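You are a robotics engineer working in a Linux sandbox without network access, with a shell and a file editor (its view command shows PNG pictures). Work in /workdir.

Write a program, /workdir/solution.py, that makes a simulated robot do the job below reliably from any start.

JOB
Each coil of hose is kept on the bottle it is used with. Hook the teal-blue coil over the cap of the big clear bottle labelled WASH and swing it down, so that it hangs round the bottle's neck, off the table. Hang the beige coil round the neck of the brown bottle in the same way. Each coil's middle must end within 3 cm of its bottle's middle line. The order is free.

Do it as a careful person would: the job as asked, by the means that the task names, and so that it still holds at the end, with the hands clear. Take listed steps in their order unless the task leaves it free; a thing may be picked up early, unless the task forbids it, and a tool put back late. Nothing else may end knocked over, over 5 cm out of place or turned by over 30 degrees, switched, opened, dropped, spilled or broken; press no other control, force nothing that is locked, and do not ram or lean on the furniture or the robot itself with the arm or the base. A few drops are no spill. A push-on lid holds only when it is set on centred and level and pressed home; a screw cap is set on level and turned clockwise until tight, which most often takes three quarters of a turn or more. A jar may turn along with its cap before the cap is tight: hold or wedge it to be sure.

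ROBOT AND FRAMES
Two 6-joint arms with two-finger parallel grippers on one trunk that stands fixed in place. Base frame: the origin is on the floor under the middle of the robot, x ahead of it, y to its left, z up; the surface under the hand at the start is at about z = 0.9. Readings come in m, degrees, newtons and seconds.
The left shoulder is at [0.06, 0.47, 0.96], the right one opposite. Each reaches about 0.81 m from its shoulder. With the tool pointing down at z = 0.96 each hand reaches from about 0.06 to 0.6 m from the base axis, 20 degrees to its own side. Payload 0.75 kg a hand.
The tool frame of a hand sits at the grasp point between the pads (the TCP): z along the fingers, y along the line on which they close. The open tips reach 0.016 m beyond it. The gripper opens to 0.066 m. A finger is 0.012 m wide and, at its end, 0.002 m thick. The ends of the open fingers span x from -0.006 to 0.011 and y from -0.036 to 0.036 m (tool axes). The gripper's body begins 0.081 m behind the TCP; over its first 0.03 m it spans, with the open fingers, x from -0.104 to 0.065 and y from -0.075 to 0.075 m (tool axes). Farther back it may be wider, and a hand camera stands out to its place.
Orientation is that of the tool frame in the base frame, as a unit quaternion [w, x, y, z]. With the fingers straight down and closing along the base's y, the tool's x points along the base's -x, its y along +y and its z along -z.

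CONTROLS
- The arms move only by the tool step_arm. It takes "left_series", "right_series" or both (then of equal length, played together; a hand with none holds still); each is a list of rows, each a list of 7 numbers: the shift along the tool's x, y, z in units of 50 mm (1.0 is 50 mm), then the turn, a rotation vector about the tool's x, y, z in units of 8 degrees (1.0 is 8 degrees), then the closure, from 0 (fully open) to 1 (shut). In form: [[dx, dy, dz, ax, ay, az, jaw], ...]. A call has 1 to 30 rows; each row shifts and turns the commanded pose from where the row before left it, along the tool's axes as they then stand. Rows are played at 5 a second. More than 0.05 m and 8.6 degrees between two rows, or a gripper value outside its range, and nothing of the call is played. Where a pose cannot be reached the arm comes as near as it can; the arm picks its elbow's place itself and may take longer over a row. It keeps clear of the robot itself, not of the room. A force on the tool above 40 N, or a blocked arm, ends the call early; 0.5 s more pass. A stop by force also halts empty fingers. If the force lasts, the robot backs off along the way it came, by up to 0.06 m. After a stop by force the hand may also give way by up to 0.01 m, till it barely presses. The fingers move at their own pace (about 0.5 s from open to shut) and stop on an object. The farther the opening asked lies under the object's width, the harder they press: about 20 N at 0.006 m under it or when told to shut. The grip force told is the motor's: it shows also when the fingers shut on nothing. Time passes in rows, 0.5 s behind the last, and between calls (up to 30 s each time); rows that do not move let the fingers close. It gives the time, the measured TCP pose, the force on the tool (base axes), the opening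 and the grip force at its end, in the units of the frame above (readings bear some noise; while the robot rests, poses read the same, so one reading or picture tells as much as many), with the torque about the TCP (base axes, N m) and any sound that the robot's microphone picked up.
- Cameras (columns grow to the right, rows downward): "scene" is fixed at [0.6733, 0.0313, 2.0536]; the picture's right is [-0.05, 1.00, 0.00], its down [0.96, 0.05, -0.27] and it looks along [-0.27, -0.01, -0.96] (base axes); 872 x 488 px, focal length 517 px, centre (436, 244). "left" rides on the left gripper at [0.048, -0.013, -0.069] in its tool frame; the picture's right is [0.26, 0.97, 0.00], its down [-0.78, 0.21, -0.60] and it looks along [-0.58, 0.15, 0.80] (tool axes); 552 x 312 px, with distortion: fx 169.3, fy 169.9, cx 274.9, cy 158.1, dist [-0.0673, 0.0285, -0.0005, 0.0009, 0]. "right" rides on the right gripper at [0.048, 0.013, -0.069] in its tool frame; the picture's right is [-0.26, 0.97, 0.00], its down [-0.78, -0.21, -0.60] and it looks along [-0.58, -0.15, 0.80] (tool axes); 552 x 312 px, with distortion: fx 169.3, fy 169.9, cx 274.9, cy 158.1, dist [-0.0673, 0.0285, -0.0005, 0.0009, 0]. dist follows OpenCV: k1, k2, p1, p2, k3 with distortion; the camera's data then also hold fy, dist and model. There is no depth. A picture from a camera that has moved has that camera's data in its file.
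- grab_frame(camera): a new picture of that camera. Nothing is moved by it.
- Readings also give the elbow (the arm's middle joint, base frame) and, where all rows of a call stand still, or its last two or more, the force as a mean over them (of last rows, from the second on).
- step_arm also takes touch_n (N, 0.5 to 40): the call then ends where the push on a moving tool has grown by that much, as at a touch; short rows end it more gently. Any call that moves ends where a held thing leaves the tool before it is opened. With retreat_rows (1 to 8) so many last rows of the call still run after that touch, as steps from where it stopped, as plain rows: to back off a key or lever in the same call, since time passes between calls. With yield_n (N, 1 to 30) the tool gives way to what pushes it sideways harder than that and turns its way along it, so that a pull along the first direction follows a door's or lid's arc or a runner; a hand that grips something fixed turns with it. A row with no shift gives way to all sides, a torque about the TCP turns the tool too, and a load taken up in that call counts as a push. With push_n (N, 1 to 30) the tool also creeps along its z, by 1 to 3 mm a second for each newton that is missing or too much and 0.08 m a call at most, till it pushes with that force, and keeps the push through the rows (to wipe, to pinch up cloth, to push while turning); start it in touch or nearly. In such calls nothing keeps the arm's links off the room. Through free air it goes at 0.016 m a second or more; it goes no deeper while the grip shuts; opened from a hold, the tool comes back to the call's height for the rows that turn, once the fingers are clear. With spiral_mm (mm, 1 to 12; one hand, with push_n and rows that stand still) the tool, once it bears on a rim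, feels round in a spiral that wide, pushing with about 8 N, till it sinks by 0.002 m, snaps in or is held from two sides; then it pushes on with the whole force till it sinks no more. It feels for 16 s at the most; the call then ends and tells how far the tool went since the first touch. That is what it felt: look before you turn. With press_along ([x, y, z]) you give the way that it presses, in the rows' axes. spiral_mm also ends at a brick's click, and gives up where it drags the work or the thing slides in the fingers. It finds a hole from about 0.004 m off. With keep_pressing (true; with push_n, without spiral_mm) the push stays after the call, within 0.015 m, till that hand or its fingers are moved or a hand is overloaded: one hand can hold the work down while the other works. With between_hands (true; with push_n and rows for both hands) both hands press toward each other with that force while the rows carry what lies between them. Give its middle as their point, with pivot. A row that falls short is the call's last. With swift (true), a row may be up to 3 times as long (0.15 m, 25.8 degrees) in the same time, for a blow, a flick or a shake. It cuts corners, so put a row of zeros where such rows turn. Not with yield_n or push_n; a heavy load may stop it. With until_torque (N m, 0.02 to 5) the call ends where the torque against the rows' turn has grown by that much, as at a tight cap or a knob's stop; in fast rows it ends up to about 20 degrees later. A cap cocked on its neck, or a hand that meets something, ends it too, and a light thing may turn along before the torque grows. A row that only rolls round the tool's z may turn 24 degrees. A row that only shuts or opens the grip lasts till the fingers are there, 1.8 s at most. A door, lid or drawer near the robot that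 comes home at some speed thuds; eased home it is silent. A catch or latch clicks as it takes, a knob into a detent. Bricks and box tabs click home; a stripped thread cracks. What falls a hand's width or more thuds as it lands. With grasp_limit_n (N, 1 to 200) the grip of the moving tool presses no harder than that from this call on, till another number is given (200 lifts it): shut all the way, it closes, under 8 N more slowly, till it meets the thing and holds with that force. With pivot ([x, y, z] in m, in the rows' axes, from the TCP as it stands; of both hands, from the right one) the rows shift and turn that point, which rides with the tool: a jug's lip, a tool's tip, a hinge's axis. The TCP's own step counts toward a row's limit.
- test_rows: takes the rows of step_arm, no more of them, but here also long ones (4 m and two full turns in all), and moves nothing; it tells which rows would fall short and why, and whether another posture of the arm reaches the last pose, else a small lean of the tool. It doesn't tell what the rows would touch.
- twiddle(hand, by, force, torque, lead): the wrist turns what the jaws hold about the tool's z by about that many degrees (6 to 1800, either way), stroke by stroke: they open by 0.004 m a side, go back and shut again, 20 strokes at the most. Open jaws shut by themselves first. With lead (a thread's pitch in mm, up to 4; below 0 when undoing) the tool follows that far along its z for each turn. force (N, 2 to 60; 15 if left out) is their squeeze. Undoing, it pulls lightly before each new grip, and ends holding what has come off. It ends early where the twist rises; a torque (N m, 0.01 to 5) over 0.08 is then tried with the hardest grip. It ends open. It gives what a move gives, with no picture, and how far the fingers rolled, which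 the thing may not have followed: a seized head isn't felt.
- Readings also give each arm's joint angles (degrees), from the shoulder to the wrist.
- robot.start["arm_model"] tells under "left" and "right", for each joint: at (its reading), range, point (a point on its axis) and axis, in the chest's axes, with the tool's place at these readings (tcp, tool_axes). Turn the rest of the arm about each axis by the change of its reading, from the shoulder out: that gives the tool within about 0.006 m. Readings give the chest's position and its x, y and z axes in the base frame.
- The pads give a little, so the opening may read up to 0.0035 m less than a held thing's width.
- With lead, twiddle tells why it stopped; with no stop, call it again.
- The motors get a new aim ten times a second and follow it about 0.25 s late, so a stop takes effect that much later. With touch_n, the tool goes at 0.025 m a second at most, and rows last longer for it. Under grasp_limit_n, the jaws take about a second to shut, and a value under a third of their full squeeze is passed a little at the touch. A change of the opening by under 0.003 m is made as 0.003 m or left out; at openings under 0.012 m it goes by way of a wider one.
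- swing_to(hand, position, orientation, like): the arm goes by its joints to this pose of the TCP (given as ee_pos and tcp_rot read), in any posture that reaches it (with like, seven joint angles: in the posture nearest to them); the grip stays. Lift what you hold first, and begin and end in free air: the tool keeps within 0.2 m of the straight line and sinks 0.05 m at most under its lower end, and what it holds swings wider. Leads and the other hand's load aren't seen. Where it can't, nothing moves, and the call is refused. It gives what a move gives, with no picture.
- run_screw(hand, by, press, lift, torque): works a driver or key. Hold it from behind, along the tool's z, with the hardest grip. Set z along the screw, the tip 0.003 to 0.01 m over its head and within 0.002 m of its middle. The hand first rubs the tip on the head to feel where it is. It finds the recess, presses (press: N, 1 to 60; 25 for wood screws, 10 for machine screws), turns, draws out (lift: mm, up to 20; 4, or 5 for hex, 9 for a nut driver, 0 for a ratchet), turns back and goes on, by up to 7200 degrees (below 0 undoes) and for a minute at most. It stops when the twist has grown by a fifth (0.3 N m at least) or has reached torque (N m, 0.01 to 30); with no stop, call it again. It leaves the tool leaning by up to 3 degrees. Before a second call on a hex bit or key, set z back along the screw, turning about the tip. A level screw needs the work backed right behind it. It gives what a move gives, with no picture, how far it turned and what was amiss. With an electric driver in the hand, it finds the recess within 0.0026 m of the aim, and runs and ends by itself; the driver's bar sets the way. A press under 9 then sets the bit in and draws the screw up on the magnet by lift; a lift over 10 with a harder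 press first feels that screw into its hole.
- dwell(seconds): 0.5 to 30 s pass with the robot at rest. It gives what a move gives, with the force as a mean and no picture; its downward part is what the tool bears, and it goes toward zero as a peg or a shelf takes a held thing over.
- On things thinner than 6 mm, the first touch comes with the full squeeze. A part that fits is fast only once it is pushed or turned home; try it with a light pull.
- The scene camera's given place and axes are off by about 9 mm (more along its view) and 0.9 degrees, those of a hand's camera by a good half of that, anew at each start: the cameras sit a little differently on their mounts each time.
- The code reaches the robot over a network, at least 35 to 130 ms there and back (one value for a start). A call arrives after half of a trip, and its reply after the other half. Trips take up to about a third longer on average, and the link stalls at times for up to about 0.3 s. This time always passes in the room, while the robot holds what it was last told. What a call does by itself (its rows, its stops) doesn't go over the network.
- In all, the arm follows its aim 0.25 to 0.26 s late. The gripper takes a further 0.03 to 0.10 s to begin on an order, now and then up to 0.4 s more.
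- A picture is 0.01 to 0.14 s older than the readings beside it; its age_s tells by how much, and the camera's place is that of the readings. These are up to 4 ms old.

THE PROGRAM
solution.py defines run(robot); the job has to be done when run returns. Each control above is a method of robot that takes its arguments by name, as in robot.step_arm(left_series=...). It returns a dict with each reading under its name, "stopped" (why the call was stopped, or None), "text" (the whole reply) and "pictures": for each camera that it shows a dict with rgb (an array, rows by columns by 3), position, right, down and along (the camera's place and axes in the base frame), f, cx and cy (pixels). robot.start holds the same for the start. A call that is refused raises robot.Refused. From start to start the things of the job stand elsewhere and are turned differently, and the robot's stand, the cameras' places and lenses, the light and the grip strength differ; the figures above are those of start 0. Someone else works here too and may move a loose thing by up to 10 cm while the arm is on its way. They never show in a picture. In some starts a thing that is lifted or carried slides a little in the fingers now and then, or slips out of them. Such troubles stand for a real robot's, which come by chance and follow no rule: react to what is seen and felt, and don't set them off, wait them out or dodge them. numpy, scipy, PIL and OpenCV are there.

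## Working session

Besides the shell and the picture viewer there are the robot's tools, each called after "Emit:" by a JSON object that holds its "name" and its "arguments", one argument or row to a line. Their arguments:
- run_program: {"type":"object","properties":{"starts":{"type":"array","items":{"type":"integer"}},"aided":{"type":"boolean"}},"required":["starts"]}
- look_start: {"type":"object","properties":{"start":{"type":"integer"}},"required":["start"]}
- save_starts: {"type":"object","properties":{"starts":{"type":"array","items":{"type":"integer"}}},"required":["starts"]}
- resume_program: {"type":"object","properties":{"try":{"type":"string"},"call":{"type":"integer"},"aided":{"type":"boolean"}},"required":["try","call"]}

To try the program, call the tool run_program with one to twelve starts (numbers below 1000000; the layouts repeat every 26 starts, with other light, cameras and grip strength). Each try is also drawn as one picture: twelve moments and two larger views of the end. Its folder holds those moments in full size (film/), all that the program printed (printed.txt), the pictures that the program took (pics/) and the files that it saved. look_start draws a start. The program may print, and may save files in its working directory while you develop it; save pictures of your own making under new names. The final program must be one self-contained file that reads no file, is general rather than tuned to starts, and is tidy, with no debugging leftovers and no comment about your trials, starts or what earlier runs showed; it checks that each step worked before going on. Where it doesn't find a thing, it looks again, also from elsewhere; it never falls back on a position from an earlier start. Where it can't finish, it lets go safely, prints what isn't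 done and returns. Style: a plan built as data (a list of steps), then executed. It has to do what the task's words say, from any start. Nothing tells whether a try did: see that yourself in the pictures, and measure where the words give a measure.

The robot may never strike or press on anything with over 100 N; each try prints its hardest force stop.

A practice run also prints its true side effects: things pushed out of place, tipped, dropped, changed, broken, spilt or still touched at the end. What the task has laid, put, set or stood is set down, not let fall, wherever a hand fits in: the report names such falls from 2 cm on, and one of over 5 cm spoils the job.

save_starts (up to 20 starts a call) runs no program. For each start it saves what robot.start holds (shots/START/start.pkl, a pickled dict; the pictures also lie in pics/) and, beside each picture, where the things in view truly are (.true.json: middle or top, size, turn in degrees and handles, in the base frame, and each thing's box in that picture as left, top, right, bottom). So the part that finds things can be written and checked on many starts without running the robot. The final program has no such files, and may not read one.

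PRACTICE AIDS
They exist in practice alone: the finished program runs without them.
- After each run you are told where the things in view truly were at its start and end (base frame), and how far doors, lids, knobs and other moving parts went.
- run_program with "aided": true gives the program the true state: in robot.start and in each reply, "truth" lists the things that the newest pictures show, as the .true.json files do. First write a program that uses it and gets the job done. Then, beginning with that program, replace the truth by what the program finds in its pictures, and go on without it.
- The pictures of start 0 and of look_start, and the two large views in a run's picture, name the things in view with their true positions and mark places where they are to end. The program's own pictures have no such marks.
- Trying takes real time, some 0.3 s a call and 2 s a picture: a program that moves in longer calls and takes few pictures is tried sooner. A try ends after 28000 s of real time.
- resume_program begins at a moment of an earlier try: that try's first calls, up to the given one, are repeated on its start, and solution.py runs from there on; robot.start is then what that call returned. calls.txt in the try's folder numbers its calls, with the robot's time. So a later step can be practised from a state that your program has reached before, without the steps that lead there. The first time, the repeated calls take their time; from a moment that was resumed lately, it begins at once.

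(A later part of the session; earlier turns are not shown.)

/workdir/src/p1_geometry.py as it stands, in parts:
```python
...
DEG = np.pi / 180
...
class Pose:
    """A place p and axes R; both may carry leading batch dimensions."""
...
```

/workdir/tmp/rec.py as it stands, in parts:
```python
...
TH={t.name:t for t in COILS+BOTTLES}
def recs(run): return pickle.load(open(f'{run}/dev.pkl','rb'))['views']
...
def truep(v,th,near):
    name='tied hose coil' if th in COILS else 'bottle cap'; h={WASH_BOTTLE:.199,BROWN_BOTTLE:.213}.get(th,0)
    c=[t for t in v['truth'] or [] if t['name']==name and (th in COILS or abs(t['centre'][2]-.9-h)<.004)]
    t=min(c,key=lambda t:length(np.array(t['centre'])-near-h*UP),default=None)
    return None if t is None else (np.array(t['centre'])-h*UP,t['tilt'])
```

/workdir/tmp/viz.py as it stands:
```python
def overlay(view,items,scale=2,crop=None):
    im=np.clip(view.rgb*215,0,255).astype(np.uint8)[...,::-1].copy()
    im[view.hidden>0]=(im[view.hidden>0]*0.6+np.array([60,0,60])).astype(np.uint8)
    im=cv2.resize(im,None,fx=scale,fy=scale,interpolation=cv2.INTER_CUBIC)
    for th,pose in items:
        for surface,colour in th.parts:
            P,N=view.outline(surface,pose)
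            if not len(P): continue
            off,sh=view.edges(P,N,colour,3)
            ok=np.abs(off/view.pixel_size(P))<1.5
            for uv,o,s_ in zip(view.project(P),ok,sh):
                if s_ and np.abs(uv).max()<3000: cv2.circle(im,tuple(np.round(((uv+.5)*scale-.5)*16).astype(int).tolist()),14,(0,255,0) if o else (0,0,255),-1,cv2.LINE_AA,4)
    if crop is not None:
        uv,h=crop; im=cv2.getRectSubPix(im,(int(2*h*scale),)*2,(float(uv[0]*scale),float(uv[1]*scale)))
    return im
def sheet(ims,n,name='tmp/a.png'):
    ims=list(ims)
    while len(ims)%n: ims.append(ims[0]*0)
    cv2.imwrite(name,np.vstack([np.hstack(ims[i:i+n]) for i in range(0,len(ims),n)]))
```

```bash
cd /workdir; cat src/p3_arm.py src/p4_room.py
```

```text
# ---------------------------------------------------------------- the arm

UPPER_ARM, FOREARM, HAND = 0.3058, 0.3, 0.1997
FLANGE = np.array([[0.0, 0, 1], [0, 1, 0], [-1, 0, 0]])
JOINT_LOW = np.array([-125, -60, 24, -165, 12, -167]) * DEG
JOINT_HIGH = np.array([125, 78, 150, 165, 120, 167]) * DEG
JOINT_SPARE = 6 * DEG                                          # how far past these a joint can still go
JOINT_LAG = np.array([0.25, 0.6, 0.35, 0.2, 0.2, 0.2]) * DEG    # how far friction keeps a joint behind its aim
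FULL_OPENING = 0.066
WALL_WIDTHS = (0.008, 0.03)                                    # openings that mean a coil's wall is held

# A finger's sections in the tool frame: z, least and greatest x, inner and outer face from the pad.
FINGER = np.array([(0.0165, -0.0015, 0.0082, 0.0, 0.001), (0.004, -0.006, 0.011, 0.001, 0.0065),
                   (-0.008, -0.01, 0.013, 0.002, 0.012), (-0.02, -0.014, 0.016, 0.003, 0.017),
                   (-0.032, -0.018, 0.022, 0.004, 0.023), (-0.044, -0.022, 0.027, 0.005, 0.025),
                   (-0.056, -0.026, 0.028, 0.005, 0.026), (-0.068, -0.028, 0.028, 0.005, 0.027)])
# The rest of the hand as balls: x, y, z and radius.
HAND_BALLS = np.vstack([grid([-0.033, 0, 0.033], np.linspace(-0.075, 0.075, 7), [-0.081], [0]),
                        grid([-0.033, 0.033], [-0.075, 0.075], [-0.112], [0]),
                        grid([-0.105], [-0.022, 0.022], [-0.0955], [0]),
                        grid([-0.115], [-0.022, 0.022], [-0.131], [0]),
                        grid([0.054], [-0.012, 0.012], [-0.078, -0.1], [0.015]),
                        [(-0.088, 0, -0.122, 0.028), (-0.05, 0, -0.125, 0.025),
                         (0, 0, -0.13, 0.04), (0, 0, -0.165, 0.04)]])
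# The arm as balls: the share of the way from wrist (0) over elbow (1) to shoulder (2), and radius.
ARM_BALLS = np.array([(0, 0.045), (0.15, 0.045), (0.3, 0.045), (0.45, 0.04), (0.6, 0.035), (0.75, 0.04),
                      (0.88, 0.05), (1, 0.05), (1.3, 0.05)])
FINGER_POINTS = 10 * len(FINGER)


def finger_points(opening, side):
    return np.array([(x, side * (opening / 2 + y), z) for z, low, high, inner, outer in FINGER
                     for x, y in ((low, inner), (high, inner), (low, outer), (high, outer), ((low + high) / 2, outer))])


@cache
def hand_balls(opening):
    fingers = np.vstack([finger_points(opening, side) for side in (-1, 1)])
    return np.vstack([np.c_[fingers, np.zeros(len(fingers))], HAND_BALLS])


def finger_outline(eye):
    """Points and outward normals along the edges of the open fingers, seen from `eye` in the tool frame."""
    points, normals = [], []
    for side in (-1, 1):
        upper, lower = np.array([0.0082, side * 0.0332, 0.0164]), np.array([-0.0015, side * 0.0327, 0.0156])
        for start, edge, share in ((upper, 0.028 * np.array([0.2, side * 0.44, -1]), np.linspace(0.06, 1, 20)),
                                   (upper, lower - upper, np.linspace(0.25, 0.75, 6)),
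                                   (lower, 0.04 * np.array([-0.343, side * 0.09, -1]), np.linspace(0.06, 1, 20))):
            normal = unit(np.cross(edge, start - eye))
            normal *= np.sign(normal @ (start - [0, side * 0.037, -0.004]))
            points.extend(start + share[:, None] * edge)
            normals.extend([normal] * len(share))
    return np.array(points), np.array(normals)


def true_mount(view):
    """The hand camera's pose on the tool, from a picture of the open fingers posed in the tool frame."""
    def measure(at, reach):
        points, normals = finger_outline((at.inverse() @ view.pose).p)
        points, normals = at.carry(points), normals @ at.R.T
        return points, normals, view.pixel_size(points), *view.edges(points, normals, DARK, reach)

    moves = shifts(*[np.linspace(-0.016, 0.016, 13)] * 3)
    score = filling(view, DARK, *finger_outline(view.pose.p), moves, 0.0025)
    fingers = settle(measure, moves[np.argmax(score - 200 * np.sum(moves.p ** 2, 1))],
                     [0.01] * 3 + [0.007] * 3, (10, 10, 6, 4, 3, 3))
    return fingers.pose.inverse() @ view.pose if fingers.support > 0.6 else view.pose


class Arm:
    """One arm with its gripper and camera. Tool poses are best guesses of the truth: the readings,
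    put right by what the camera has last shown of their tilt and height."""

    def __init__(self, robot, side):
        self.robot, self.side, self.reading = robot, side, robot.start
        self.shoulder = np.add(robot.start["chest position"], robot.start["arm_model"][side]["point"][1])
        self.skew, self.lift = np.eye(3), 0.0
        self.home = self.aim = self.joints
        self.heading = np.zeros(6)
        self.asked_opening = FULL_OPENING
        self.load = None    # the coil in the hand
        self.held = None    # its pose in the tool frame, with its x axis toward the fingers
        self.eye = View(robot.start["pictures"][side])
        self.given_mount = self.eye.pose = self.read_tool.inverse() @ self.eye.pose
        self.eye.pose = true_mount(self.eye)

    @property
    def read_tool(self):
        w, x, y, z = self.reading[f"{self.side}_tcp_rot"]
        return Pose(np.array(self.reading[f"{self.side}_ee_pos"]), Rotation.from_quat([x, y, z, w]).as_matrix())

    @property
    def tool(self):
        return self._put_right(self.read_tool)

    @property
    def joints(self):
        return self.joints_for(self.tool)

    @property
    def opening(self):
        return round(self.reading[f"{self.side}_finger_gap"], 3)

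    @property
    def grips_wall(self):
        return self.asked_opening == 0 and WALL_WIDTHS[0] < self.opening < WALL_WIDTHS[1]

    def hold(self, load, held):
        self.load, self.held = load, held

    def _put_right(self, read):
        return Pose(read.p + self.lift * UP, read.R @ self.skew)

    def _chain(self, joints):
        q = np.moveaxis(joints, -1, 0)
        upper = about(2, q[0]) @ about(1, q[1] - np.pi / 2)
        fore = upper @ about(1, q[2])
        hand = fore @ about(0, q[3]) @ about(1, q[4]) @ about(0, q[5])
        elbow = self.shoulder + UPPER_ARM * upper[..., 0]
        wrist = elbow + FOREARM * fore[..., 0]
        return elbow, wrist, Pose(wrist + HAND * hand[..., 0], hand @ FLANGE)

    def tool_at(self, joints):
        return self._put_right(self._chain(joints)[2])

    def joints_for(self, tool):
        """Elbow-up joint angles; a pose out of reach gives a straight elbow."""
        axes = tool.R @ self.skew.T
        x, y, z = np.moveaxis(tool.p - self.lift * UP - HAND * axes[..., 2] - self.shoulder, -1, 0)
        out = np.hypot(x, y)
        yaw = np.arctan2(y, x)
        bend = np.arccos(np.clip((out ** 2 + z ** 2 - UPPER_ARM ** 2 - FOREARM ** 2) / (2 * UPPER_ARM * FOREARM), -1, 1))
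        lean = np.arctan2(out, z) - np.arctan2(FOREARM * np.sin(bend), UPPER_ARM + FOREARM * np.cos(bend))
        m = np.swapaxes(about(2, yaw) @ about(1, lean + bend - np.pi / 2), -1, -2) @ axes @ FLANGE.T
        return np.stack([yaw, lean, bend, np.arctan2(m[..., 1, 0], -m[..., 2, 0]),
                         np.arccos(np.clip(m[..., 0, 0], -1, 1)), np.arctan2(m[..., 0, 1], m[..., 0, 2])], -1)

    def balls(self, joints, opening, held=None):
        """Centres and radii of balls that stand for the fingers, the hand, a held coil and the arm, in this order."""
        elbow, wrist, read = self._chain(joints)
        hand = hand_balls(opening)
        if held is not None:
            hand = np.vstack([hand, np.c_[held.carry(COIL_LINE), np.full(len(COIL_LINE), 0.011)]])
        share = ARM_BALLS[:, :1]
        links = (wrist[..., None, :] + np.minimum(share, 1) * (elbow - wrist)[..., None, :]
                 + np.maximum(share - 1, 0) * (self.shoulder - elbow)[..., None, :])
        return np.concatenate([self._put_right(read).carry(hand[:, :3]), links], -2), np.r_[hand[:, 3], ARM_BALLS[:, 1]]

    def sight(self, opening, held=None):
        """The hand camera in the tool frame, with what the fingers and a held coil cover."""
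        view = copy(self.eye)
        view.hidden = np.zeros_like(view.hidden)
        for side in (-1, 1):
            points = finger_points(opening, side)
            for first in range(0, len(points) - 5, 5):
                view.hide(points[first:first + 10], 3)
        if held is not None:
            view.hide_coil(held)
        return view

    def view(self):
        view = View(self.robot.grab_frame(camera=self.side)["pictures"][self.side], self.eye.tint)
        view.pose = self._put_right(view.pose @ self.given_mount.inverse()) @ self.eye.pose
        view.hidden = self.sight(self.opening, self.held).hidden
        return view

    def level(self, seen, rest):
        """Learn the readings' tilt and height from a thing that stands upright at the height `rest`.
        Gives the thing's pose as it follows from them."""
        tool, fix = self.tool, turn_between(seen.axis, UP)
        place = tool.p + fix @ (seen.p - tool.p)
        self.skew = self.skew @ tool.R.T @ fix @ tool.R
        self.lift += rest - place[2]
        return Pose(np.r_[place[:2], rest])

    def _play(self, rows):
        jaw = 1 - self.asked_opening / FULL_OPENING
        for first in range(0, len(rows), 30):
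            series = [[*map(float, row), jaw] for row in rows[first:first + 30]]
            self.reading = self.robot.step_arm(**{f"{self.side}_series": series})
            if self.reading["stopped"] or "out of reach" in self.reading["text"]:
                self.aim, self.heading = self.joints, np.zeros(6)
                raise Setback(f"the {self.side} arm ended its move early: {self.reading['stopped'] or 'out of reach'}")
            if self.load and not self.grips_wall:
                raise Setback(f"the {self.load.name} has left the {self.side} hand")

    def set_opening(self, opening):
        self.asked_opening = opening
        self._play(np.zeros((3, 6)))

    def _follow(self, path, pace):
        """Play a joint path, each joint led by its friction in the way that it turns."""
        path = np.vstack([self.joints, path])
        path = np.vstack([np.linspace(a, b, 2 + int(np.abs(b - a).max() / (0.3 * DEG)))
                          for a, b in zip(path[:-1], path[1:])])
        aims = [self.aim]
        for step in np.diff(path, axis=0):
            heading = np.clip(self.heading + step / (0.15 * DEG), -1, 1)
            aims.append(aims[-1] + step + JOINT_LAG * (heading - self.heading))
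            self.heading = heading
        aims = np.array(aims)
        aims[:, 2] = np.maximum(aims[:, 2], 8 * DEG)
        tools = self._chain(aims)[2]
        steps = tools[:-1].inverse() @ tools[1:]
        effort = np.max([np.linalg.norm(steps.p, axis=1) / 0.045, np.linalg.norm(turn_vector(steps.R), axis=1) / (8 * DEG),
                         np.abs(np.diff(aims, axis=0)).max(1) / (10 * DEG)], 0)
        covered = np.r_[0, np.cumsum(effort)]
        time = np.linspace(0, 1, 3 + int(1.5 * covered[-1] / pace))
        aims = np.stack([np.interp(covered[-1] * time ** 2 * (3 - 2 * time), covered, q) for q in aims.T], 1)
        tools = self._chain(aims)[2]
        steps = tools[:-1].inverse() @ tools[1:]
        self.aim = aims[-1]
        self._play(np.c_[steps.p / 0.05, turn_vector(steps.R) / (8 * DEG)])

    def move(self, path, pace=1.0, tolerance=0.004):
        """Follow a joint path, then make up what the soft joints have left of it."""
        goal = self.tool_at(path[-1])
        self._follow(path, pace)
        for _ in range(3):
            if length(self.tool.p - goal.p) < tolerance and angle_between(self.tool, goal) < DEG + 5 * tolerance:
                return
            self._follow(path[-1:], pace)
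        if length(self.tool.p - goal.p) > 0.012:
            raise Setback(f"the {self.side} hand does not get to its place")

    def glide(self, *goals, tolerance=0.002):
        """Take the tool slowly, in straight lines, through these poses."""
        legs = zip((self.tool, *goals[:-1]), goals)
        path = np.vstack([self.joints_for(between(a, b, 6)) for a, b in legs])
        if np.any((path < JOINT_LOW - JOINT_SPARE) | (path > JOINT_HIGH + JOINT_SPARE)):
            raise Setback(f"the {self.side} arm cannot reach the next pose")
        self.move(path, 0.3, tolerance)


# ---------------------------------------------------------------- the room

SCENE_SLACK = (0.01, 0.01, 0.002, 0.02, 0.02, 0.001)
ANCHOR_SLACK = (0.01, 0.01, 0.0005, 0.04, 0.04, 0.001)
HAND_SLACK = (0.012, 0.012, 0.008, 0.06, 0.06, 0.001)
GRIP_SLACK = (0.006, 0.006, 0.006, 0.15, 0.15, 0.001)
PINCH = np.array([0.003, 0.0, 0.006])    # where the pads meet a coil's wall, in the tool frame
SAFE_Z = BENCH_Z + max(bottle.top for bottle in BOTTLES) + 0.025
OPEN_DEPTH = 0.6                         # beyond this, and beyond the job's things, fittings overhang the bench
CLUTTER_HEIGHT, CLUTTER_CELL, CLUTTER_CORNER = 0.09, 0.01, np.array([0.0, -0.8])
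TOO_COSTLY = 30.0


def squeeze(gap, margin):
    """The cost of a gap narrower than its margin: mild at first, forbidding near a touch."""
    lack = np.maximum(1 - gap / margin, 0)
    return 4 * lack ** 2 + 1000 * np.maximum(lack - 0.7, 0) ** 2


def standing(thing, seen, tolerance):
    """The upright pose on the bench that a sighting means, or None if it is too tilted or too far off it."""
    place = seen.p + thing.seen_at * (seen.axis - UP)
    if seen.lean < 12 * DEG and abs(place[2] - thing.rest) < tolerance:
        return Pose(np.r_[place[:2], thing.rest])
    return None


def aloft(seen):
    return Pose(seen.p, turn_between(UP, seen.axis))


class Room:
    """What is known of the things on the bench. A coil in a hand belongs to that arm instead."""

    def __init__(self, robot, arms):
        self.robot, self.arms = robot, arms
        self.poses = {}                  # where each was last seen; it stays an obstacle there
        self.lost = {*COILS, *BOTTLES}   # those that have to be looked for
        self.overseen = set()            # those that the scene camera has seen where they now are
        self.in_view = set()             # those that it saw in its last picture
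        self.scene_turn = np.eye(3)      # what makes the scene camera agree with the arm
        self.aimed = False               # whether its last picture has renewed that
        self.depths = None               # least and greatest x of the things as they were first found
        self.mishaps = []                # tool poses at which a step has failed
        self.strange = np.zeros(robot.start["pictures"]["scene"]["rgb"].shape[:2], np.float32)
        self.clutter = np.zeros((100, 160), np.float32)

    def place(self, thing, pose):
        """Note where the thing is. Tells whether that is news."""
        moved = thing not in self.poses or length(pose.p - self.poses[thing].p) > 0.025
        if moved:
            self.overseen.discard(thing)
        self.poses[thing] = pose
        self.lost.discard(thing)
        return moved

    def lose(self, thing):
        self.lost.add(thing)
        self.overseen.discard(thing)

    def without(self, thing):
        other = copy(self)
        other.poses = {key: pose for key, pose in self.poses.items() if key is not thing}
        return other

    def seat(self, bottle):
        return self.poses[bottle].shifted(bottle.seat * UP)

    def seats(self, thing):
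        return [self.seat(bottle) for bottle in BOTTLES if bottle in self.poses and thing in COILS]

    def hangs(self, coil, bottle):
        if self.lost & {coil, bottle}:
            return False
        offset = self.poses[coil].p - self.seat(bottle).p
        return length(offset[:2]) < 0.025 and abs(offset[2]) < 0.03

    def sight(self, thing, view):
        """The thing's pose as a hand camera's view shows it, or None."""
        seen = locate(view, thing, self.poses.get(thing), HAND_SLACK, self.seats(thing))
        return seen and seen.pose

    def survey(self, anchor=None):
        """Bring the poses up to date by the scene camera, and give the things that have moved or gone.
        The camera is first put right by a held coil, or by an anchor that a hand camera has just measured."""
        view = View(self.robot.grab_frame(camera="scene")["pictures"]["scene"])
        view.pose = Pose(view.pose.p, self.scene_turn @ view.pose.R)
        carried = {arm.load: arm.tool @ arm.held for arm in self.arms if arm.load}
        known = {anchor: self.poses[anchor]} if anchor else carried
        self._hide_arms(view)
        self.aimed = any(self._aim_scene_camera(view, thing, pose) for thing, pose in known.items())
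        if anchor:
            self.poses.update(known)
        self._hide_arms(view)
        for pose in carried.values():
            view.hide_coil(pose)
        self.in_view = set()
        changed = [thing for thing in BOTTLES + COILS if thing not in known and self._update(view, thing)]
        if self.depths is None and self.poses:
            self.depths = np.percentile([pose.p[0] for pose in self.poses.values()], [0, 100])
        self._map_clutter(view)
        return changed

    def _hide_arms(self, view):
        view.hidden[:] = 0
        ways = np.vstack([np.eye(3), -np.eye(3)])
        for arm in self.arms:
            centres, radii = arm.balls(arm.joints, arm.opening)
            skin, hand = centres[:, None] + radii[:, None, None] * ways, -len(ARM_BALLS)
            for piece in (skin[:FINGER_POINTS], skin[FINGER_POINTS:hand], skin[hand:-1], skin[-2:]):
                view.hide(piece.reshape(-1, 3), 3)

    def _aim_scene_camera(self, view, thing, pose):
        """Turn the camera so that it shows the thing at this pose; all that it has placed goes along."""
        seen = seek(view, thing, pose, 0.04, ANCHOR_SLACK)
        if seen.support < CLEAN or seen.score < 0.55:
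            return False
        eye = view.pose.p
        given, true = (at.p + thing.seen_at * at.axis for at in (seen.pose, pose))
        fix = turn_between(unit(given - eye), unit(true - eye))
        self.scene_turn = fix @ self.scene_turn
        view.pose = Pose(eye, fix @ view.pose.R)
        for other in self.overseen:
            ray = self.poses[other].p + other.seen_at * UP - eye
            turned = fix @ ray
            self.poses[other] = self.poses[other].shifted(turned * ray[2] / turned[2] - ray)
        if self.depths is not None:
            self.depths += true[0] - given[0]
        return True

    def _update(self, view, thing):
        before = self.poses.get(thing)
        seen = locate(view, thing, before, SCENE_SLACK, self.seats(thing))
        if seen is None:
            gone = thing in self.overseen and view.share_shown(before.carry(thing.marks)) > 0.9
            if gone:
                self.lose(thing)
            return gone
        pose = standing(thing, seen.pose, 0.02) or aloft(seen.pose)
        if thing in self.overseen and seen.shown < 0.7 and length(pose.p - before.p) < 0.008:
            pose = before
        moved = self.place(thing, pose)
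        self.overseen.add(thing)
        self.in_view.add(thing)
        return moved

    def _map_clutter(self, view):
        """Whatever is not bare bench in the scene picture counts as a low obstacle."""
        for thing, pose in self.poses.items():
            view.hide(pose.carry(np.vstack([ring_points(0.064, 16, z) for z in (-COIL_REST, thing.top)])), 3)
        smooth = cv2.GaussianBlur(view.rgb, (0, 0), 2)
        self.strange = np.where(view.hidden, self.strange, smooth.min(2) < 0.6).astype(np.float32)
        cells = np.stack(np.indices(self.clutter.shape), -1) * CLUTTER_CELL + CLUTTER_CORNER
        taken = view.sample(self.strange, view.project(np.insert(cells, 2, BENCH_Z, axis=2)))
        self.clutter = cv2.GaussianBlur(cv2.dilate(taken, np.ones((3, 3))), (0, 0), 1)

    def clutter_at(self, places):
        cells = (places[..., :2] - CLUTTER_CORNER) / CLUTTER_CELL
        return map_coordinates(self.clutter, np.moveaxis(cells, -1, 0), order=1)

    def hazard(self, arm, joints, opening, held=None, near=()):
        """The cost of how close postures come to things (to those in `near` they are meant to),
        to the fittings over the back of the bench and, with a held coil, to its front edge."""
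        centres, radii = arm.balls(joints, opening, held)
        height = centres[..., 2] - radii - BENCH_Z
        fingers, others = np.split(height, [FINGER_POINTS], -1)
        cost = squeeze(np.minimum(fingers.min(-1) + 0.018, others.min(-1)), 0.02)
        for thing, pose in self.poses.items():
            gap = (thing.distance((centres - pose.p) @ pose.R) - radii).min(-1)
            cost += squeeze(gap, 0.008 if thing in near else 0.035)
        cost += 10 * (self.clutter_at(centres) * ramp(height, CLUTTER_HEIGHT, 0)).max(-1) ** 2
        front, back = (0, 0) if self.depths is None else self.depths
        beyond = np.maximum(centres[..., 0] + radii - max(back, OPEN_DEPTH), 0) * ramp(height + 2 * radii, 0.06, 0.11)
        cost += (beyond.max(-1) / 0.012) ** 2
        if held is not None:
            cost += (np.maximum(front - (arm.tool_at(joints) @ held).p[..., 0], 0) / 0.025) ** 2
        return cost

    def ill_luck(self, tools):
        """The cost of trying again what has failed."""
        return sum(3 * np.exp(-np.sum((tools.p - bad.p) ** 2, -1) / 0.06 ** 2 - 4 * np.sum((tools.R - bad.R) ** 2, (-1, -2)))
                   for bad in self.mishaps)


def measure_in_hand(arm, view):
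    """Find how the coil sits in the fingers. Gives the angle by which it has slipped."""
    coil, before, pinch = arm.load, arm.tool @ arm.held, arm.tool @ Pose(PINCH)
    view.hidden = arm.sight(arm.opening).hidden
    turns = turn(grid(np.arange(-42, 43, 7), np.arange(-28, 29, 7), np.arange(-21, 22, 7)) * DEG)
    best = best_move(view, coil, before, turns_about(pinch.p, before.R @ turns @ before.R.T))
    seen = max((fit(view, coil, pose, GRIP_SLACK) for pose in (before, best)), key=lambda sighting: sighting.score)
    at_wall = (seen.pose.inverse() @ pinch).p
    if seen.support < 0.4 or seen.count < 40 or coil.distance(at_wall) > 0.015:
        raise Setback(f"the {coil.name} does not show in the hand")
    now = seen.pose @ Pose(np.zeros(3), about(2, np.arctan2(at_wall[1], at_wall[0])))
    arm.hold(coil, arm.tool.inverse() @ now)
    view.hide_coil(now)
    return angle_between(before, now)
```

```bash
cd /workdir; cat src/p5_plan.py src/dev.py; cat tmp/all.py tmp/rec.py; ls runs/014_start104 runs/014_start104/pics | head -80
```

```text
# ---------------------------------------------------------------- choosing poses and paths

GRASP_OPENING, GRIP_OPENING, RELEASE_GAIN = 0.04, 0.015, 0.008
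TIP_GAP = 0.003     # between the fingertips and the bench at a grasp
HOVER = 0.05        # height over the grasp from which the hand goes straight down
LIFT = 0.025        # and to which it lifts the coil straight up
JOINT_EASE = np.array([15, 15, 22, 15, 25, 14]) * DEG
# Grips as side, pitch and splay. Only with the hand's camera uppermost does it see a held coil well.
HANGING_GRIPS = grid([-1, 1], [0, 15, 24, 32, 39], [0]) * [1, DEG, DEG]
FETCHING_GRIPS = grid([-1, 1], [-48, -40, -30, -15, 0, 15, 30, 39], [0, 10, 20, 30]) * [1, DEG, DEG]
OVER, HOOKED, SWINGING, SEATED = range(4)


def strain(joints):
    """The cost of a posture near the ends of the joints' ranges."""
    spare = np.minimum(joints - JOINT_LOW, JOINT_HIGH - joints)
    return np.sum(4 * np.maximum(1 - spare / JOINT_EASE, 0) ** 2 + 100 * (spare < 0), -1) + 0.15 * joints[..., 3] ** 2


def cheapest(quick_cost, further_cost, chunk=64):
    """Index and sum of the least costs; the further one is worked out only where it can matter."""
    order = np.argsort(quick_cost)
    best, least = order[0], np.inf
    for first in range(0, len(order), chunk):
        batch = order[first:first + chunk]
        if quick_cost[batch[0]] >= min(least, 2 * TOO_COSTLY):
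            break
        total = quick_cost[batch] + further_cost(batch)
        if total.min() < least:
            best, least = batch[np.argmin(total)], total.min()
    return best, least


def spins(step):
    angles = np.arange(0, 360, step) * DEG
    return Pose(np.zeros((len(angles), 3)), about(2, angles))


def wall_grip(side, pitch, splay):
    """The tool in a coil's frame, one finger inside the ring and one outside, on the x axis.
    It is pitched along the wall, and splayed outward where the arm would not reach otherwise."""
    axes = about(1, splay) @ np.array([[0, side, 0], [side, 0, 0], [0, 0, -1]]) @ about(1, pitch)
    middle = PINCH * [1, 1, 0]
    tips = np.vstack([finger_points(GRASP_OPENING, s)[:5] for s in (-1, 1)]) - middle
    depth = ((tips @ axes[2]).min() + COIL_REST - TIP_GAP) / axes[2, 2]
    return Pose([COIL_RADIUS, 0, 0] - axes @ (middle + depth * UP), axes)


@cache
def swings(bottle):
    """Ways to hook a coil over the cap and swing it down: its four poses over the bottle's foot,
    with the fingers on the x axis, and their costs. It ends a little toward the fingers, which
    leaves them room beside the cap, with its other side on the shoulder."""
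    tilt, raised, offset = grid(np.array([12, 20, 28]) * DEG, np.array([0, -60, 60, -120, 120]) * DEG,
                                [0.002, 0.005, 0.008, 0.012]).T
    hooked = tilt[:, None] * np.c_[np.sin(raised), -np.cos(raised), 0 * tilt]
    seated = np.outer(offset / COIL_RADIUS, [0, 1, 0])
    dip, ahead = COIL_RADIUS * np.sin(tilt), np.maximum(offset, 0.005)
    seat = bottle.seat + 2.6 * offset
    hook = np.maximum(seat + offset + dip + 0.004, bottle.top - 0.025)
    keys = [(ahead, bottle.top + dip + 0.032, hooked), (ahead, hook, hooked),
            ((ahead + offset) / 2, (hook + seat) / 2, (hooked + seated) / 2), (offset, seat, seated)]
    poses = Pose(np.stack([np.c_[x, 0 * x, z] for x, z, _ in keys], 1), np.stack([turn(v) for *_, v in keys], 1))
    return poses, (tilt / DEG - 20) ** 2 / 40 + 0.6 * raised ** 2 + (offset / 0.01) ** 2


def choose_swing(room, arm, held, bottle, start, step=10):
    """The best way, in the bottle's frame, to hang a coil that sits so in the hand, and its cost."""
    poses, costs = swings(bottle)
    sight = arm.sight(GRIP_OPENING, held)
    costs = costs + 2 * (1 - sight.share_shown((held @ poses[:, OVER].inverse()).carry(bottle.marks)))
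    poses = pairings(spins(step), poses)
    tools = room.poses[bottle] @ poses @ held.inverse()
    joints = arm.joints_for(tools)
    costs = (np.tile(costs, 360 // step) + strain(joints).max(1) + room.ill_luck(tools[:, HOOKED])
             + 0.4 * np.abs(joints[:, OVER] - start).max(1))
    best, cost = cheapest(costs, lambda batch: room.hazard(arm, joints[batch], GRIP_OPENING + RELEASE_GAIN,
                                                           near=[bottle]).max(1))
    return poses[best], cost


@dataclass
class Grasp:
    arm: Arm
    tool: Pose      # in the coil's frame
    held: Pose      # how the coil will sit in the hand once the pads have squared it
    cost: float
    hangs: bool = False


def grasps(room, coil, grips):
    """For each arm and grip that can take the coil, the best place on its wall."""
    for arm in room.arms:
        sight = arm.sight(GRASP_OPENING)
        for side, pitch, splay in grips:
            tools = spins(10) @ wall_grip(side, pitch, splay)
            down = room.poses[coil] @ tools
            joints = np.stack([arm.joints_for(down.shifted(height * UP)) for height in (0, HOVER)], 1)
            shown = sight.share_shown(tools[0].shifted(LIFT * UP).inverse().carry(coil.marks))
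            costs = (strain(joints).max(1) + room.ill_luck(down.shifted(LIFT * UP))
                     + 4 * (1 - shown) ** 2 + 4 * (pitch - 20 * DEG) ** 2 + (splay / (8 * DEG)) ** 2)
            best, cost = cheapest(costs, lambda batch: room.hazard(arm, joints[batch], GRASP_OPENING, near=[coil]).max(1), 12)
            if cost < TOO_COSTLY:
                squared = wall_grip(side, pitch, 0).shifted(GRASP_OPENING / 2 * np.sin(splay) * UP)
                yield Grasp(arm, tools[best], squared.inverse(), cost)


def choose_grasp(room, coil, bottle):
    """The best grasp for taking the coil and hanging it; failing that, for fetching it to a better place."""
    def hanging_cost(batch):
        grasp = options[batch[0]]
        start = grasp.arm.joints_for(room.poses[coil] @ grasp.tool)
        return np.array([choose_swing(room.without(coil), grasp.arm, grasp.held, bottle, start, 15)[1]])

    if options := [grasp for grasp in grasps(room, coil, HANGING_GRIPS) if grasp.cost < TOO_COSTLY / 2]:
        best, cost = cheapest(np.array([grasp.cost for grasp in options]), hanging_cost, 1)
        if cost < TOO_COSTLY:
            return replace(options[best], hangs=True)
    if options := list(grasps(room, coil, FETCHING_GRIPS)):
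        return min(options, key=lambda grasp: grasp.cost)
    raise Setback(f"no hand can get at the {coil.name}")


def lowest(arm, joints, opening, held):
    centres, radii = arm.balls(joints, opening, held)
    return (centres[..., 2] - radii)[..., :-len(ARM_BALLS)].min(-1)


def vantage(room, arm, bottle, around, doubt):
    """Joint angles, near the tool pose `around` and safely high, from which both the hand's camera
    and the scene camera see the cap, even if it is `doubt` away from where it is thought to be."""
    span, tilts = np.linspace(-0.09, 0.09, 7), np.array([-30, -15, 0, 15, 30]) * DEG
    moves = grid(span, span, [0, 0.02, 0.045], tilts, tilts)
    tools = Pose(around.p + moves[:, :3], turn(np.c_[moves[:, 3:], 0 * moves[:, 0]]) @ around.R)
    joints = arm.joints_for(tools)
    marks = room.poses[bottle].carry(np.vstack([bottle.marks, ring_points(0.025 + doubt, 16, bottle.top)]))
    shown = arm.sight(arm.opening, arm.held).share_shown(tools.inverse().carry(marks))
    cap = marks.mean(0)
    skyward = unit(np.array(room.robot.start["pictures"]["scene"]["position"]) - cap)

    def further(batch):
        centres, radii = arm.balls(joints[batch], arm.opening, arm.held)
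        aside = (np.linalg.norm(np.cross(centres - cap, skyward), axis=-1) - radii).min(-1)
        return (room.hazard(arm, joints[batch], arm.opening, arm.held) + 400 * doubt * ramp(aside, 0.05, 0)
                + 100 * (lowest(arm, joints[batch], arm.opening, arm.held) < SAFE_Z))

    best, cost = cheapest(strain(joints) + room.ill_luck(tools) + 25 * (1 - shown)
                          + np.sum((moves / [0.07, 0.07, 0.05, 0.4, 0.4]) ** 2, 1), further)
    if cost > 2 * TOO_COSTLY:
        raise Setback(f"the {arm.side} hand cannot get a look at the {bottle.name}")
    return joints[best]


def choose_berth(room, grasp, bottle):
    """A tool pose that lays the held coil on bare bench, well clear of everything, where an arm that
    reaches the bottle can take it anew."""
    def stretch(arm, places):
        return (np.maximum(np.linalg.norm((places - arm.shoulder)[..., :2], axis=-1) - 0.5, 0) / 0.07) ** 2

    arm = grasp.arm
    berths = shifts(np.arange(room.depths[0] + 0.05, max(room.depths[1], OPEN_DEPTH), 0.025),
                    np.arange(-0.45, 0.46, 0.025), [BENCH_Z + COIL_REST + 0.002])
    skirt = berths.carry(ring_points(0.075, 12))
    costs = (20 * room.clutter_at(skirt).max(1) + np.linalg.norm((berths.p - arm.tool.p)[:, :2], axis=1) / 0.1
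             + np.min([stretch(other, berths.p) + stretch(other, room.poses[bottle].p) for other in room.arms], 0))
    for thing, pose in room.poses.items():
        costs += squeeze(thing.distance((skirt - pose.p) @ pose.R).min(1), 0.07)
    tools = pairings(berths, spins(15) @ grasp.tool)
    joints = np.stack([arm.joints_for(tools.shifted(height * UP)) for height in (0, HOVER)], 1)
    best, cost = cheapest(np.repeat(costs, 24) + strain(joints).max(1) + room.ill_luck(tools),
                          lambda batch: room.hazard(arm, joints[batch], GRASP_OPENING).max(1))
    if cost > 2 * TOO_COSTLY:
        raise Setback("there is no free place to lay the coil down")
    return tools[best]


def route(room, arm, start, end, near=()):
    """A joint path in three legs: up till the hand is above the caps, across, and down.
    Up and down it keeps as straight as the arm's reach and the things about let it."""
    opening, held = arm.opening, arm.held
    ends = np.array([start, end])
    tools, bottoms = arm.tool_at(ends), lowest(arm, ends, opening, held)
    depths = np.maximum(SAFE_Z - bottoms, 0)
    tops = ends - np.outer(depths / np.linalg.norm(tools.p - arm.shoulder, axis=1), np.eye(6)[1])
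    up, down = np.ceil(depths / 0.025).astype(int)
    across = 1 + int(np.abs(tops[1] - tops[0]).max() / (12 * DEG) + length(tools.p[1] - tools.p[0]) / 0.06)
    knots = np.cumsum([0, up + 1e-6, across, down + 1e-6])

    def along(*values):
        return make_interp_spline(knots, np.array(values), k=1)(np.arange(up + across + down + 1))

    path = along(start, *tops, end)
    floor, firm = along(min(bottoms[0], SAFE_Z), SAFE_Z, SAFE_Z, min(bottoms[1], SAFE_Z))[1:-1], along(1, 0, 0, 1)[1:-1] ** 2
    line, axes = along(*tools.p[[0, 0, 1, 1]])[1:-1], along(*tools.R[[0, 0, 1, 1]])[1:-1]

    def cost(joints):
        tool = arm.tool_at(joints)
        tilt = 0 if held is None else np.maximum((tool @ held).lean - 25 * DEG, 0)
        return (room.hazard(arm, joints, opening, held, near) + 0.3 * strain(np.clip(joints, JOINT_LOW, JOINT_HIGH))
                + (np.maximum(floor - lowest(arm, joints, opening, held), 0) / 0.006) ** 2
                + (firm + 0.03) * np.sum((tool.p - line)[..., :2] ** 2, -1) / 0.015 ** 2
                + firm * np.sum((tool.R - axes) ** 2, (-1, -2)) / 0.2 ** 2 + (tilt / (10 * DEG)) ** 2)

    def objective(flat):
        path[1:-1] = flat.reshape(-1, 6)
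        costs = cost(path[1:-1] + 1e-4 * np.eye(7, 6, -1)[:, None])
        steps = np.diff(path, axis=0) * stiffness
        slope = (costs[1:] - costs[0]).T / 1e-4 - 2 * stiffness * np.diff(steps, axis=0)
        return costs[0].sum() + np.sum(steps ** 2), slope.ravel()

    stiffness = np.array([14, 14, 10, 7, 7, 5])
    if len(path) > 2:
        bounds = list(zip(JOINT_LOW, JOINT_HIGH)) * (len(path) - 2)
        path[1:-1] = minimize(objective, path[1:-1].ravel(), jac=True, method="L-BFGS-B", bounds=bounds,
                              options={"maxiter": 150, "maxfun": 250}).x.reshape(-1, 6)
    hazards = room.hazard(arm, np.linspace(path[:-1], path[1:], 3), opening, held, near)
    if hazards.max() > max(TOO_COSTLY, 1.2 * hazards[0, 0] + 5):
        raise Setback(f"the {arm.side} arm finds no clear way")
    return path[:up + 1], path[up + 1:up + across + 1], path[up + across + 1:]




# ================= development harness
import pickle, time, traceback, json
np.set_printoptions(suppress=True, linewidth=250)
_LOG = open("dev.txt", "w")
_S = dict(n=0, truth=None, job=None, views=[], calls=[], t=0)
def _p(*a): print(*a, file=_LOG, flush=True)
def _mm(v): return np.round(np.asarray(v) * 1000, 1).tolist()
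def _true(thing, near):
    name = {TEAL_COIL: "tied hose coil", BEIGE_COIL: "tied hose coil", WASH_BOTTLE: "bottle cap", BROWN_BOTTLE: "bottle cap"}[thing]
    c = [t for t in _S["truth"] or [] if t["name"] == name]
    return min(c, key=lambda t: length(np.array(t["centre"]) - near), default=None)
def _err(thing, pose):
    p = pose.p + {WASH_BOTTLE: 0.199, BROWN_BOTTLE: 0.213}.get(thing, 0) * pose.axis
    t = _true(thing, p)
    return f"at {np.round(p, 3).tolist()} lean {pose.lean / DEG:.1f}" + (f" ERR {_mm(p - t['centre'])} truetilt {t['tilt']}" if t else "")
class _Robot:
    def __init__(s, r): s.r = r; s.start = r.start; s.Refused = r.Refused
    def grab_frame(s, camera):
        o = s.r.grab_frame(camera=camera); _S["truth"] = o.get("truth") or _S["truth"]; _S["pic"] = o["pictures"][camera]; _S["n"] += 1; _S["cam"] = camera
        return o
    def step_arm(s, **k):
        o = s.r.step_arm(**k); h = list(k)[0].split("_")[0]; _S["t"] = o["time_s"]
        a = [x for x in _S["job"].arms if x.side == h][0]
        _S["calls"].append(dict(side=h, rows=k[h + "_series"], aim=a.aim.copy(), heading=a.heading.copy(), r={x: y for x, y in o.items() if x not in ("pictures", "truth")}))
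        ex = [l for l in o["text"].split("\n") if not l.startswith(("left_", "right_", "chest", "time", "left joints allow", "right joints allow"))]
        _p(f"      call {h} t={o['time_s']} rows={len(k[h + '_series'])} p={o[h + '_ee_pos']} F={length(o[h + '_wrist_force']):.0f} gap={o[h + '_finger_gap']}", ex or "")
        return o
_fit0, _locate0, _mih0, _move0, _survey0, _cg0, _cs0, _aim0, _level0 = fit, locate, measure_in_hand, Arm.move, Room.survey, choose_grasp, choose_swing, Room._aim_scene_camera, Arm.level
def _rec(view, thing, pose, tag):
    _S["views"].append(dict(n=_S["n"], cam=_S["cam"], pic=_S["pic"], pose=(view.pose.p, view.pose.R), white=view.tint, hidden=np.packbits(view.hidden), thing=thing.name,
                            seen=None if pose is None else (pose.p, pose.R), tag=tag, truth=_S["truth"], t=_S["t"]))
def fit(view, thing, pose, slack):
    o = _fit0(view, thing, pose, slack); _S.setdefault("fits", []).append(o); return o
def _best():
    f = max(_S.get("fits") or [None], key=lambda f: f.score if f else 0); _S["fits"] = []
    return (f"score {f.score:.2f} (sup {f.support:.2f} shown {f.shown:.2f} n {f.count})" if f else "nofit")
def locate(view, thing, guess, slack, elsewhere=()):
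    _S["fits"] = []; o = _locate0(view, thing, guess, slack, elsewhere); b = _best(); _rec(view, thing, o and o.pose, "locate")
    if _S["cam"] != "scene" or o is None or guess is None or length(o.pose.p - guess.p) > 0.012:
        _p(f"    pic{_S['n']} {_S['cam']} {thing.name}: {b}", _err(thing, o.pose) if o is not None else "NOT FOUND")
    return o
def measure_in_hand(arm, view):
    _S["fits"] = []; h0 = arm.held; hid = arm.sight(arm.opening).hidden; coil = arm.load
    try: return _mih0(arm, view)
    finally:
        v = copy(view); v.hidden = hid; _rec(v, coil, arm.tool @ arm.held, "hand")
        _p(f"    pic{_S['n']} in hand: {_best()} {_err(coil, arm.tool @ arm.held)} change {_mm(arm.held.p - h0.p)} {np.round(turn_vector(h0.R.T @ arm.held.R) / DEG, 1)} pinch {_mm((arm.held.inverse() @ Pose(PINCH)).p)}")
def _aim(s, view, thing, pose):
    _S["fits"] = []; r0 = s.scene_turn; o = _aim0(s, view, thing, pose)
    _p(f"    pic{_S['n']} scene aim by {thing.name}: {o} {_best()} turn {np.round(turn_vector(s.scene_turn @ r0.T) / DEG, 2)}")
    return o
def _level(s, seen, rest):
    o = _level0(s, seen, rest); _p(f"      level -> skew {np.round(turn_vector(s.skew) / DEG, 1)} lift {s.lift * 1000:.1f}"); return o
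def _move(s, path, pace=1.0, tolerance=0.004):
    try: _move0(s, path, pace, tolerance)
    finally: _p(f"     move miss {_mm(s.tool.p - s.tool_at(path[-1]).p)} q {np.round(s.joints / DEG)}")
def choose_grasp(room, coil, bottle):
    g = _cg0(room, coil, bottle); t = g.tool; a = np.arctan2(t.p[1], t.p[0]); R = about(2, -a) @ t.R
    _p(f"    grasp {g.arm.side} side{np.sign(R[0,1]):+.0f} pitch{np.degrees(np.arctan2(t.R[2,0],-t.R[2,2])):+.0f} splay{np.degrees(np.arcsin(abs(t.R[2,1]))):.0f} a{a/DEG:+.0f} cost{g.cost:.1f} hangs {g.hangs}")
    return g
def choose_swing(room, arm, held, bottle, start, step=10):
    sw, c = _cs0(room, arm, held, bottle, start, step)
    if step == 10: _p(f"    swing cost {c:.1f} tilt {sw[0].lean / DEG:.0f} up {(sw[0].R.T @ UP)[:2].round(2)} off {length(sw.p[3, :2]) * 1000:.0f}")
    return sw, c
def _rel(job, bottle):
    a = job.arm
    if a.load and _S["truth"] and bottle in job.room.poses:
        c = (a.tool @ a.held).p; b = job.room.poses[bottle].p + {WASH_BOTTLE: 0.199, BROWN_BOTTLE: 0.213}[bottle] * UP
        tc, tb = _true(a.load, c), _true(bottle, b)
        if tc and tb: _p(f"    REL believed {_mm(c - b)} true {_mm(np.subtract(tc['centre'], tb['centre']))} RELERR {_mm(c - b - np.subtract(tc['centre'], tb['centre']))} aimed {job.room.aimed} in_view {bottle in job.room.in_view}")
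_lu0 = Job._line_up
def _lu(s, bottle, needed):
    try: return _lu0(s, bottle, needed)
    finally: _rel(s, bottle)
Job._line_up = _lu
Room._aim_scene_camera, Arm.move, Arm.level = _aim, _move, _level
SNAP = True
def _snap(job, bottle, tag):
    job.room.robot.grab_frame(camera="scene"); b = job.room.poses[bottle].p; tc = _true(TEAL_COIL, b + 0.15 * UP)
    tb = [t for t in _S["truth"] or [] if t["name"] == ("media bottle" if bottle is WASH_BOTTLE else "reagent bottle")]
    if tc and tb:
        sw = job.swing[SEATED]; ex = unit(sw.R[:, 0] * [1, 1, 0]); d = np.subtract(tc["centre"], tb[0]["centre"])
        _p(f"    SNAP {tag} {bottle.name} along {d @ ex * 1000:.0f} aside {d @ np.cross(UP, ex) * 1000:.0f} z {tc['centre'][2] * 1000 - 900:.0f} tilt {tc['tilt']} | plan {sw.p @ ex * 1000:.0f} z {sw.p[2] * 1000:.0f} tilt {sw.lean / DEG:.0f} | bottle {tb[0]['centre']}")
def _wrap(f):
    def g(job, coil=None, bottle=None):
        _p(f"== {f.__name__} {coil.name if coil else ''} t={_S['t']} cpu={time.process_time() - _S['c0']:.0f}")
        try:
            o = f(job, coil, bottle)
            if f.__name__ == "hook": _rel(job, bottle)
            if f.__name__ in ("swing_down", "let_go") and SNAP: _snap(job, bottle, f.__name__)
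            return o
        except Setback as e: _p("!! SETBACK", e); raise
    g.__name__ = f.__name__
    return g
for _n, _f in list(vars(Job).items()):
    if callable(_f) and not _n.startswith("_") and _n != "remedy": setattr(Job, _n, _wrap(_f))
TAKE, HANG, FINISH = (tuple(getattr(Job, f.__name__) for f in x) for x in (TAKE, HANG, FINISH))
_init0, _run0 = Job.__init__, run
def _init(s, robot): _init0(s, robot); _S["job"] = s; _p("mounts", [_mm(a.eye.pose.p - a.given_mount.p) for a in s.arms])
Job.__init__ = _init
def run(robot):
    _S["c0"] = time.process_time()
    try: _run0(_Robot(robot))
    except Exception: traceback.print_exc(); _p(traceback.format_exc())
    pickle.dump(dict(views=_S["views"], calls=_S["calls"]), open("dev.pkl", "wb"))
exec(open('tmp/lib1.py').read()); exec(''.join(open(f'src/{n}.py').read() for n in('p1_geometry','p2_vision','p3_arm','p4_room','p5_plan'))); exec(open('tmp/viz.py').read())
import time
np.set_printoptions(suppress=True,linewidth=200)
class Rb:
    def __init__(s,k): s.start,s.T=load(k)
    def grab_frame(s,camera): return s.start
def truthposes(T):
    cs=sorted([t for t in T if 'coil' in t['name']],key=lambda t:-t['centre'][1])+[[t for t in T if t['name']==n][0] for n in('media bottle','reagent bottle')]
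    return {th:Pose(np.r_[c['centre'][:2],th.rest]) for th,c in zip(COILS+BOTTLES,cs)}
def descr(g):
    t=g.tool; a=np.arctan2(t.p[1],t.p[0]); R=about(2,-a)@t.R
    return f"{g.arm.side} side{np.sign(R[0,1]):+.0f} pitch{np.degrees(np.arctan2(t.R[2,0],-t.R[2,2])):+.0f} splay{np.degrees(np.arcsin(abs(t.R[2,1]))):.0f} a{a/DEG:+.0f} cost{g.cost:.1f}"
import pickle,glob
TH={t.name:t for t in COILS+BOTTLES}
def recs(run): return pickle.load(open(f'{run}/dev.pkl','rb'))['views']
def mkview(v):
    w=View(v['pic'],v['white']); w.pose=Pose(*v['pose']); w.hidden=np.unpackbits(v['hidden'])[:w.hidden.size].reshape(w.hidden.shape).copy(); return w
def truep(v,th,near):
    name='tied hose coil' if th in COILS else 'bottle cap'; h={WASH_BOTTLE:.199,BROWN_BOTTLE:.213}.get(th,0)
    c=[t for t in v['truth'] or [] if t['name']==name and (th in COILS or abs(t['centre'][2]-.9-h)<.004)]
    t=min(c,key=lambda t:length(np.array(t['centre'])-near-h*UP),default=None)
    return None if t is None else (np.array(t['centre'])-h*UP,t['tilt'])
runs/014_start104:
calls.txt
dev.pkl
dev.txt
film
film.png
pics
printed.txt
solution.py

runs/014_start104/pics:
000_left.json
000_left.png
000_right.json
000_right.png
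000_scene.json
000_scene.png
001_scene.json
001_scene.png
006_right.json
006_right.png
007_scene.json
007_scene.png
017_scene.json
017_scene.png
020_left.json
020_left.png
021_scene.json
021_scene.png
030_left.json
030_left.png
031_scene.json
031_scene.png
051_scene.json
051_scene.png
063_scene.json
063_scene.png
066_scene.json
066_scene.png
068_left.json
068_left.png
069_scene.json
069_scene.png
073_left.json
073_left.png
074_scene.json
074_scene.png
080_left.json
080_left.png
081_scene.json
081_scene.png
085_left.json
085_left.png
086_scene.json
086_scene.png
089_left.json
089_left.png
090_scene.json
090_scene.png
097_left.json
097_left.png
100_scene.json
100_scene.png
103_scene.json
103_scene.png
107_scene.json
107_scene.png
108_scene.json
108_scene.png
113_scene.json
113_scene.png
115_right.json
115_right.png
116_scene.json
116_scene.png
118_right.json
118_right.png
119_scene.json
119_scene.png
125_right.json
```

```bash
cd /workdir; cat > tmp/v1.py <<'E'
exec(open('tmp/all.py').read()); exec(open('tmp/rec.py').read())
import sys
for v in recs(sys.argv[1]):
    if v['cam']=='scene' and v['t']>float(sys.argv[2]) and v['t']<float(sys.argv[3]):
        th=TH[v['thing']]
        if v['seen'] is None: print(v['n'],v['thing'],None); continue
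        p=Pose(*v['seen']); t=truep(v,th,p.p)
        print(v['n'],v['t'],v['thing'],p.p.round(3),round(p.lean/DEG),None if t is None else (((p.p-t[0])*1000).round(1),t[1]))
E
python3 tmp/v1.py runs/014_start104 120 192.5 | head -40
```

```text
25 135.1 WASH bottle [ 0.376 -0.037  0.9  ] 0 (array([5.7, 3.1, 0. ]), 0)
25 135.1 brown bottle [ 0.406 -0.202  0.9  ] 1 (array([ 7.6,  7.7, -0.2]), 0)
25 135.1 teal-blue coil [ 0.374 -0.039  1.033] 13 (array([ 7.5,  3.6, -1.9]), 13)
25 135.1 beige coil [ 0.541 -0.312  0.912] 1 (array([ 6.2,  7.2, -0.6]), 0)
26 135.1 WASH bottle [ 0.376 -0.037  0.9  ] 0 (array([5.9, 3.1, 0. ]), 0)
26 135.1 brown bottle [ 0.406 -0.202  0.9  ] 1 (array([ 7.6,  7.8, -0.2]), 0)
26 135.1 teal-blue coil [ 0.373 -0.04   1.027] 11 (array([ 6.4,  3.4, -7.6]), 13)
26 135.1 beige coil [ 0.541 -0.312  0.912] 1 (array([ 6.1,  7.2, -0.6]), 0)
27 144.9 WASH bottle [ 0.376 -0.037  0.9  ] 0 (array([ 6.,  3., -0.]), 0)
27 144.9 brown bottle [ 0.406 -0.202  0.9  ] 1 (array([ 7.6,  7.7, -0.2]), 0)
27 144.9 teal-blue coil [ 0.373 -0.04   1.022] 11 (array([  5.5,   3.3, -12.9]), 13)
27 144.9 beige coil [ 0.541 -0.312  0.912] 1 (array([ 6.1,  7.2, -0.6]), 0)
29 148.4 WASH bottle [ 0.371 -0.042  0.9  ] 0 (array([ 0.6, -1.8,  0. ]), 0)
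29 148.4 brown bottle [ 0.399 -0.208  0.9  ] 1 (array([ 1.3,  2.1, -0.2]), 0)
29 148.4 teal-blue coil [ 0.366 -0.045  1.019] 10 (array([ -1. ,  -2.1, -16.3]), 13)
31 150.2 WASH bottle [ 0.371 -0.042  0.9  ] 0 (array([ 0.8, -1.9,  0. ]), 0)
31 150.2 brown bottle [ 0.4   -0.208  0.9  ] 1 (array([ 1.8,  1.9, -0.2]), 0)
31 150.2 teal-blue coil [ 0.366 -0.045  1.016] 10 (array([ -1.1,  -2.2, -18.6]), 13)
33 157.4 WASH bottle [ 0.371 -0.041  0.9  ] 0 (array([ 1. , -1.3,  0. ]), 0)
33 157.4 brown bottle [ 0.4   -0.207  0.9  ] 1 (array([ 2.1,  2.6, -0.2]), 0)
33 157.4 teal-blue coil [ 0.366 -0.044  1.014] 9 (array([ -1.3,  -1.5, -20.6]), 13)
35 163.4 WASH bottle [ 0.372 -0.043  0.9  ] 0 (array([ 1.6, -3. ,  0. ]), 0)
35 163.4 brown bottle [ 0.401 -0.21   0.9  ] 0 (array([ 2.7,  0.5, -0.2]), 0)
35 163.4 teal-blue coil [ 0.366 -0.046  1.012] 9 (array([ -1. ,  -3.3, -22.6]), 13)
37 165.7 WASH bottle [ 0.374 -0.048  0.9  ] 0 (array([ 3.6, -7.7,  0. ]), 0)
37 165.7 brown bottle [ 0.402 -0.215  0.9  ] 0 (array([ 4.4, -5.3, -0.1]), 0)
37 165.7 teal-blue coil [ 0.368 -0.051  1.01 ] 9 (array([  0.7,  -8.4, -24.8]), 13)
41 190.3 WASH bottle [ 0.374 -0.048  0.9  ] 0 (array([ 3.6, -7.7,  0. ]), 0)
41 190.3 brown bottle [ 0.401 -0.215  0.9  ] 0 (array([ 3.1, -4.7, -0. ]), 0)
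41 190.3 teal-blue coil [ 0.367 -0.051  1.009] 9 (array([  0.5,  -8.4, -25.8]), 13)
41 190.3 beige coil [ 0.413 -0.221  1.048] 30 (array([  0.1,  -6.8, -10.9]), 33)
42 190.3 WASH bottle [ 0.374 -0.048  0.9  ] 0 (array([ 3.6, -7.8,  0. ]), 0)
42 190.3 brown bottle [ 0.401 -0.215  0.9  ] 0 (array([ 3.3, -4.8, -0. ]), 0)
42 190.3 teal-blue coil [ 0.367 -0.051  1.008] 9 (array([  0.3,  -8.4, -26.8]), 13)
42 190.3 beige coil [ 0.413 -0.221  1.047] 29 (array([ -0. ,  -7. , -12.1]), 33)
43 192.4 WASH bottle [ 0.374 -0.048  0.9  ] 0 (array([ 3.6, -7.8,  0. ]), 0)
43 192.4 brown bottle [ 0.401 -0.215  0.9  ] 0 (array([ 3.2, -4.7, -0. ]), 0)
43 192.4 teal-blue coil [ 0.367 -0.051  1.008] 9 (array([  0.2,  -8.4, -27. ]), 13)
43 192.4 beige coil [ 0.413 -0.221  1.046] 29 (array([ -0.3,  -7.3, -13.3]), 33)
44 192.4 WASH bottle [ 0.374 -0.048  0.9  ] 0 (array([ 3.6, -7.7, -0. ]), 0)
```

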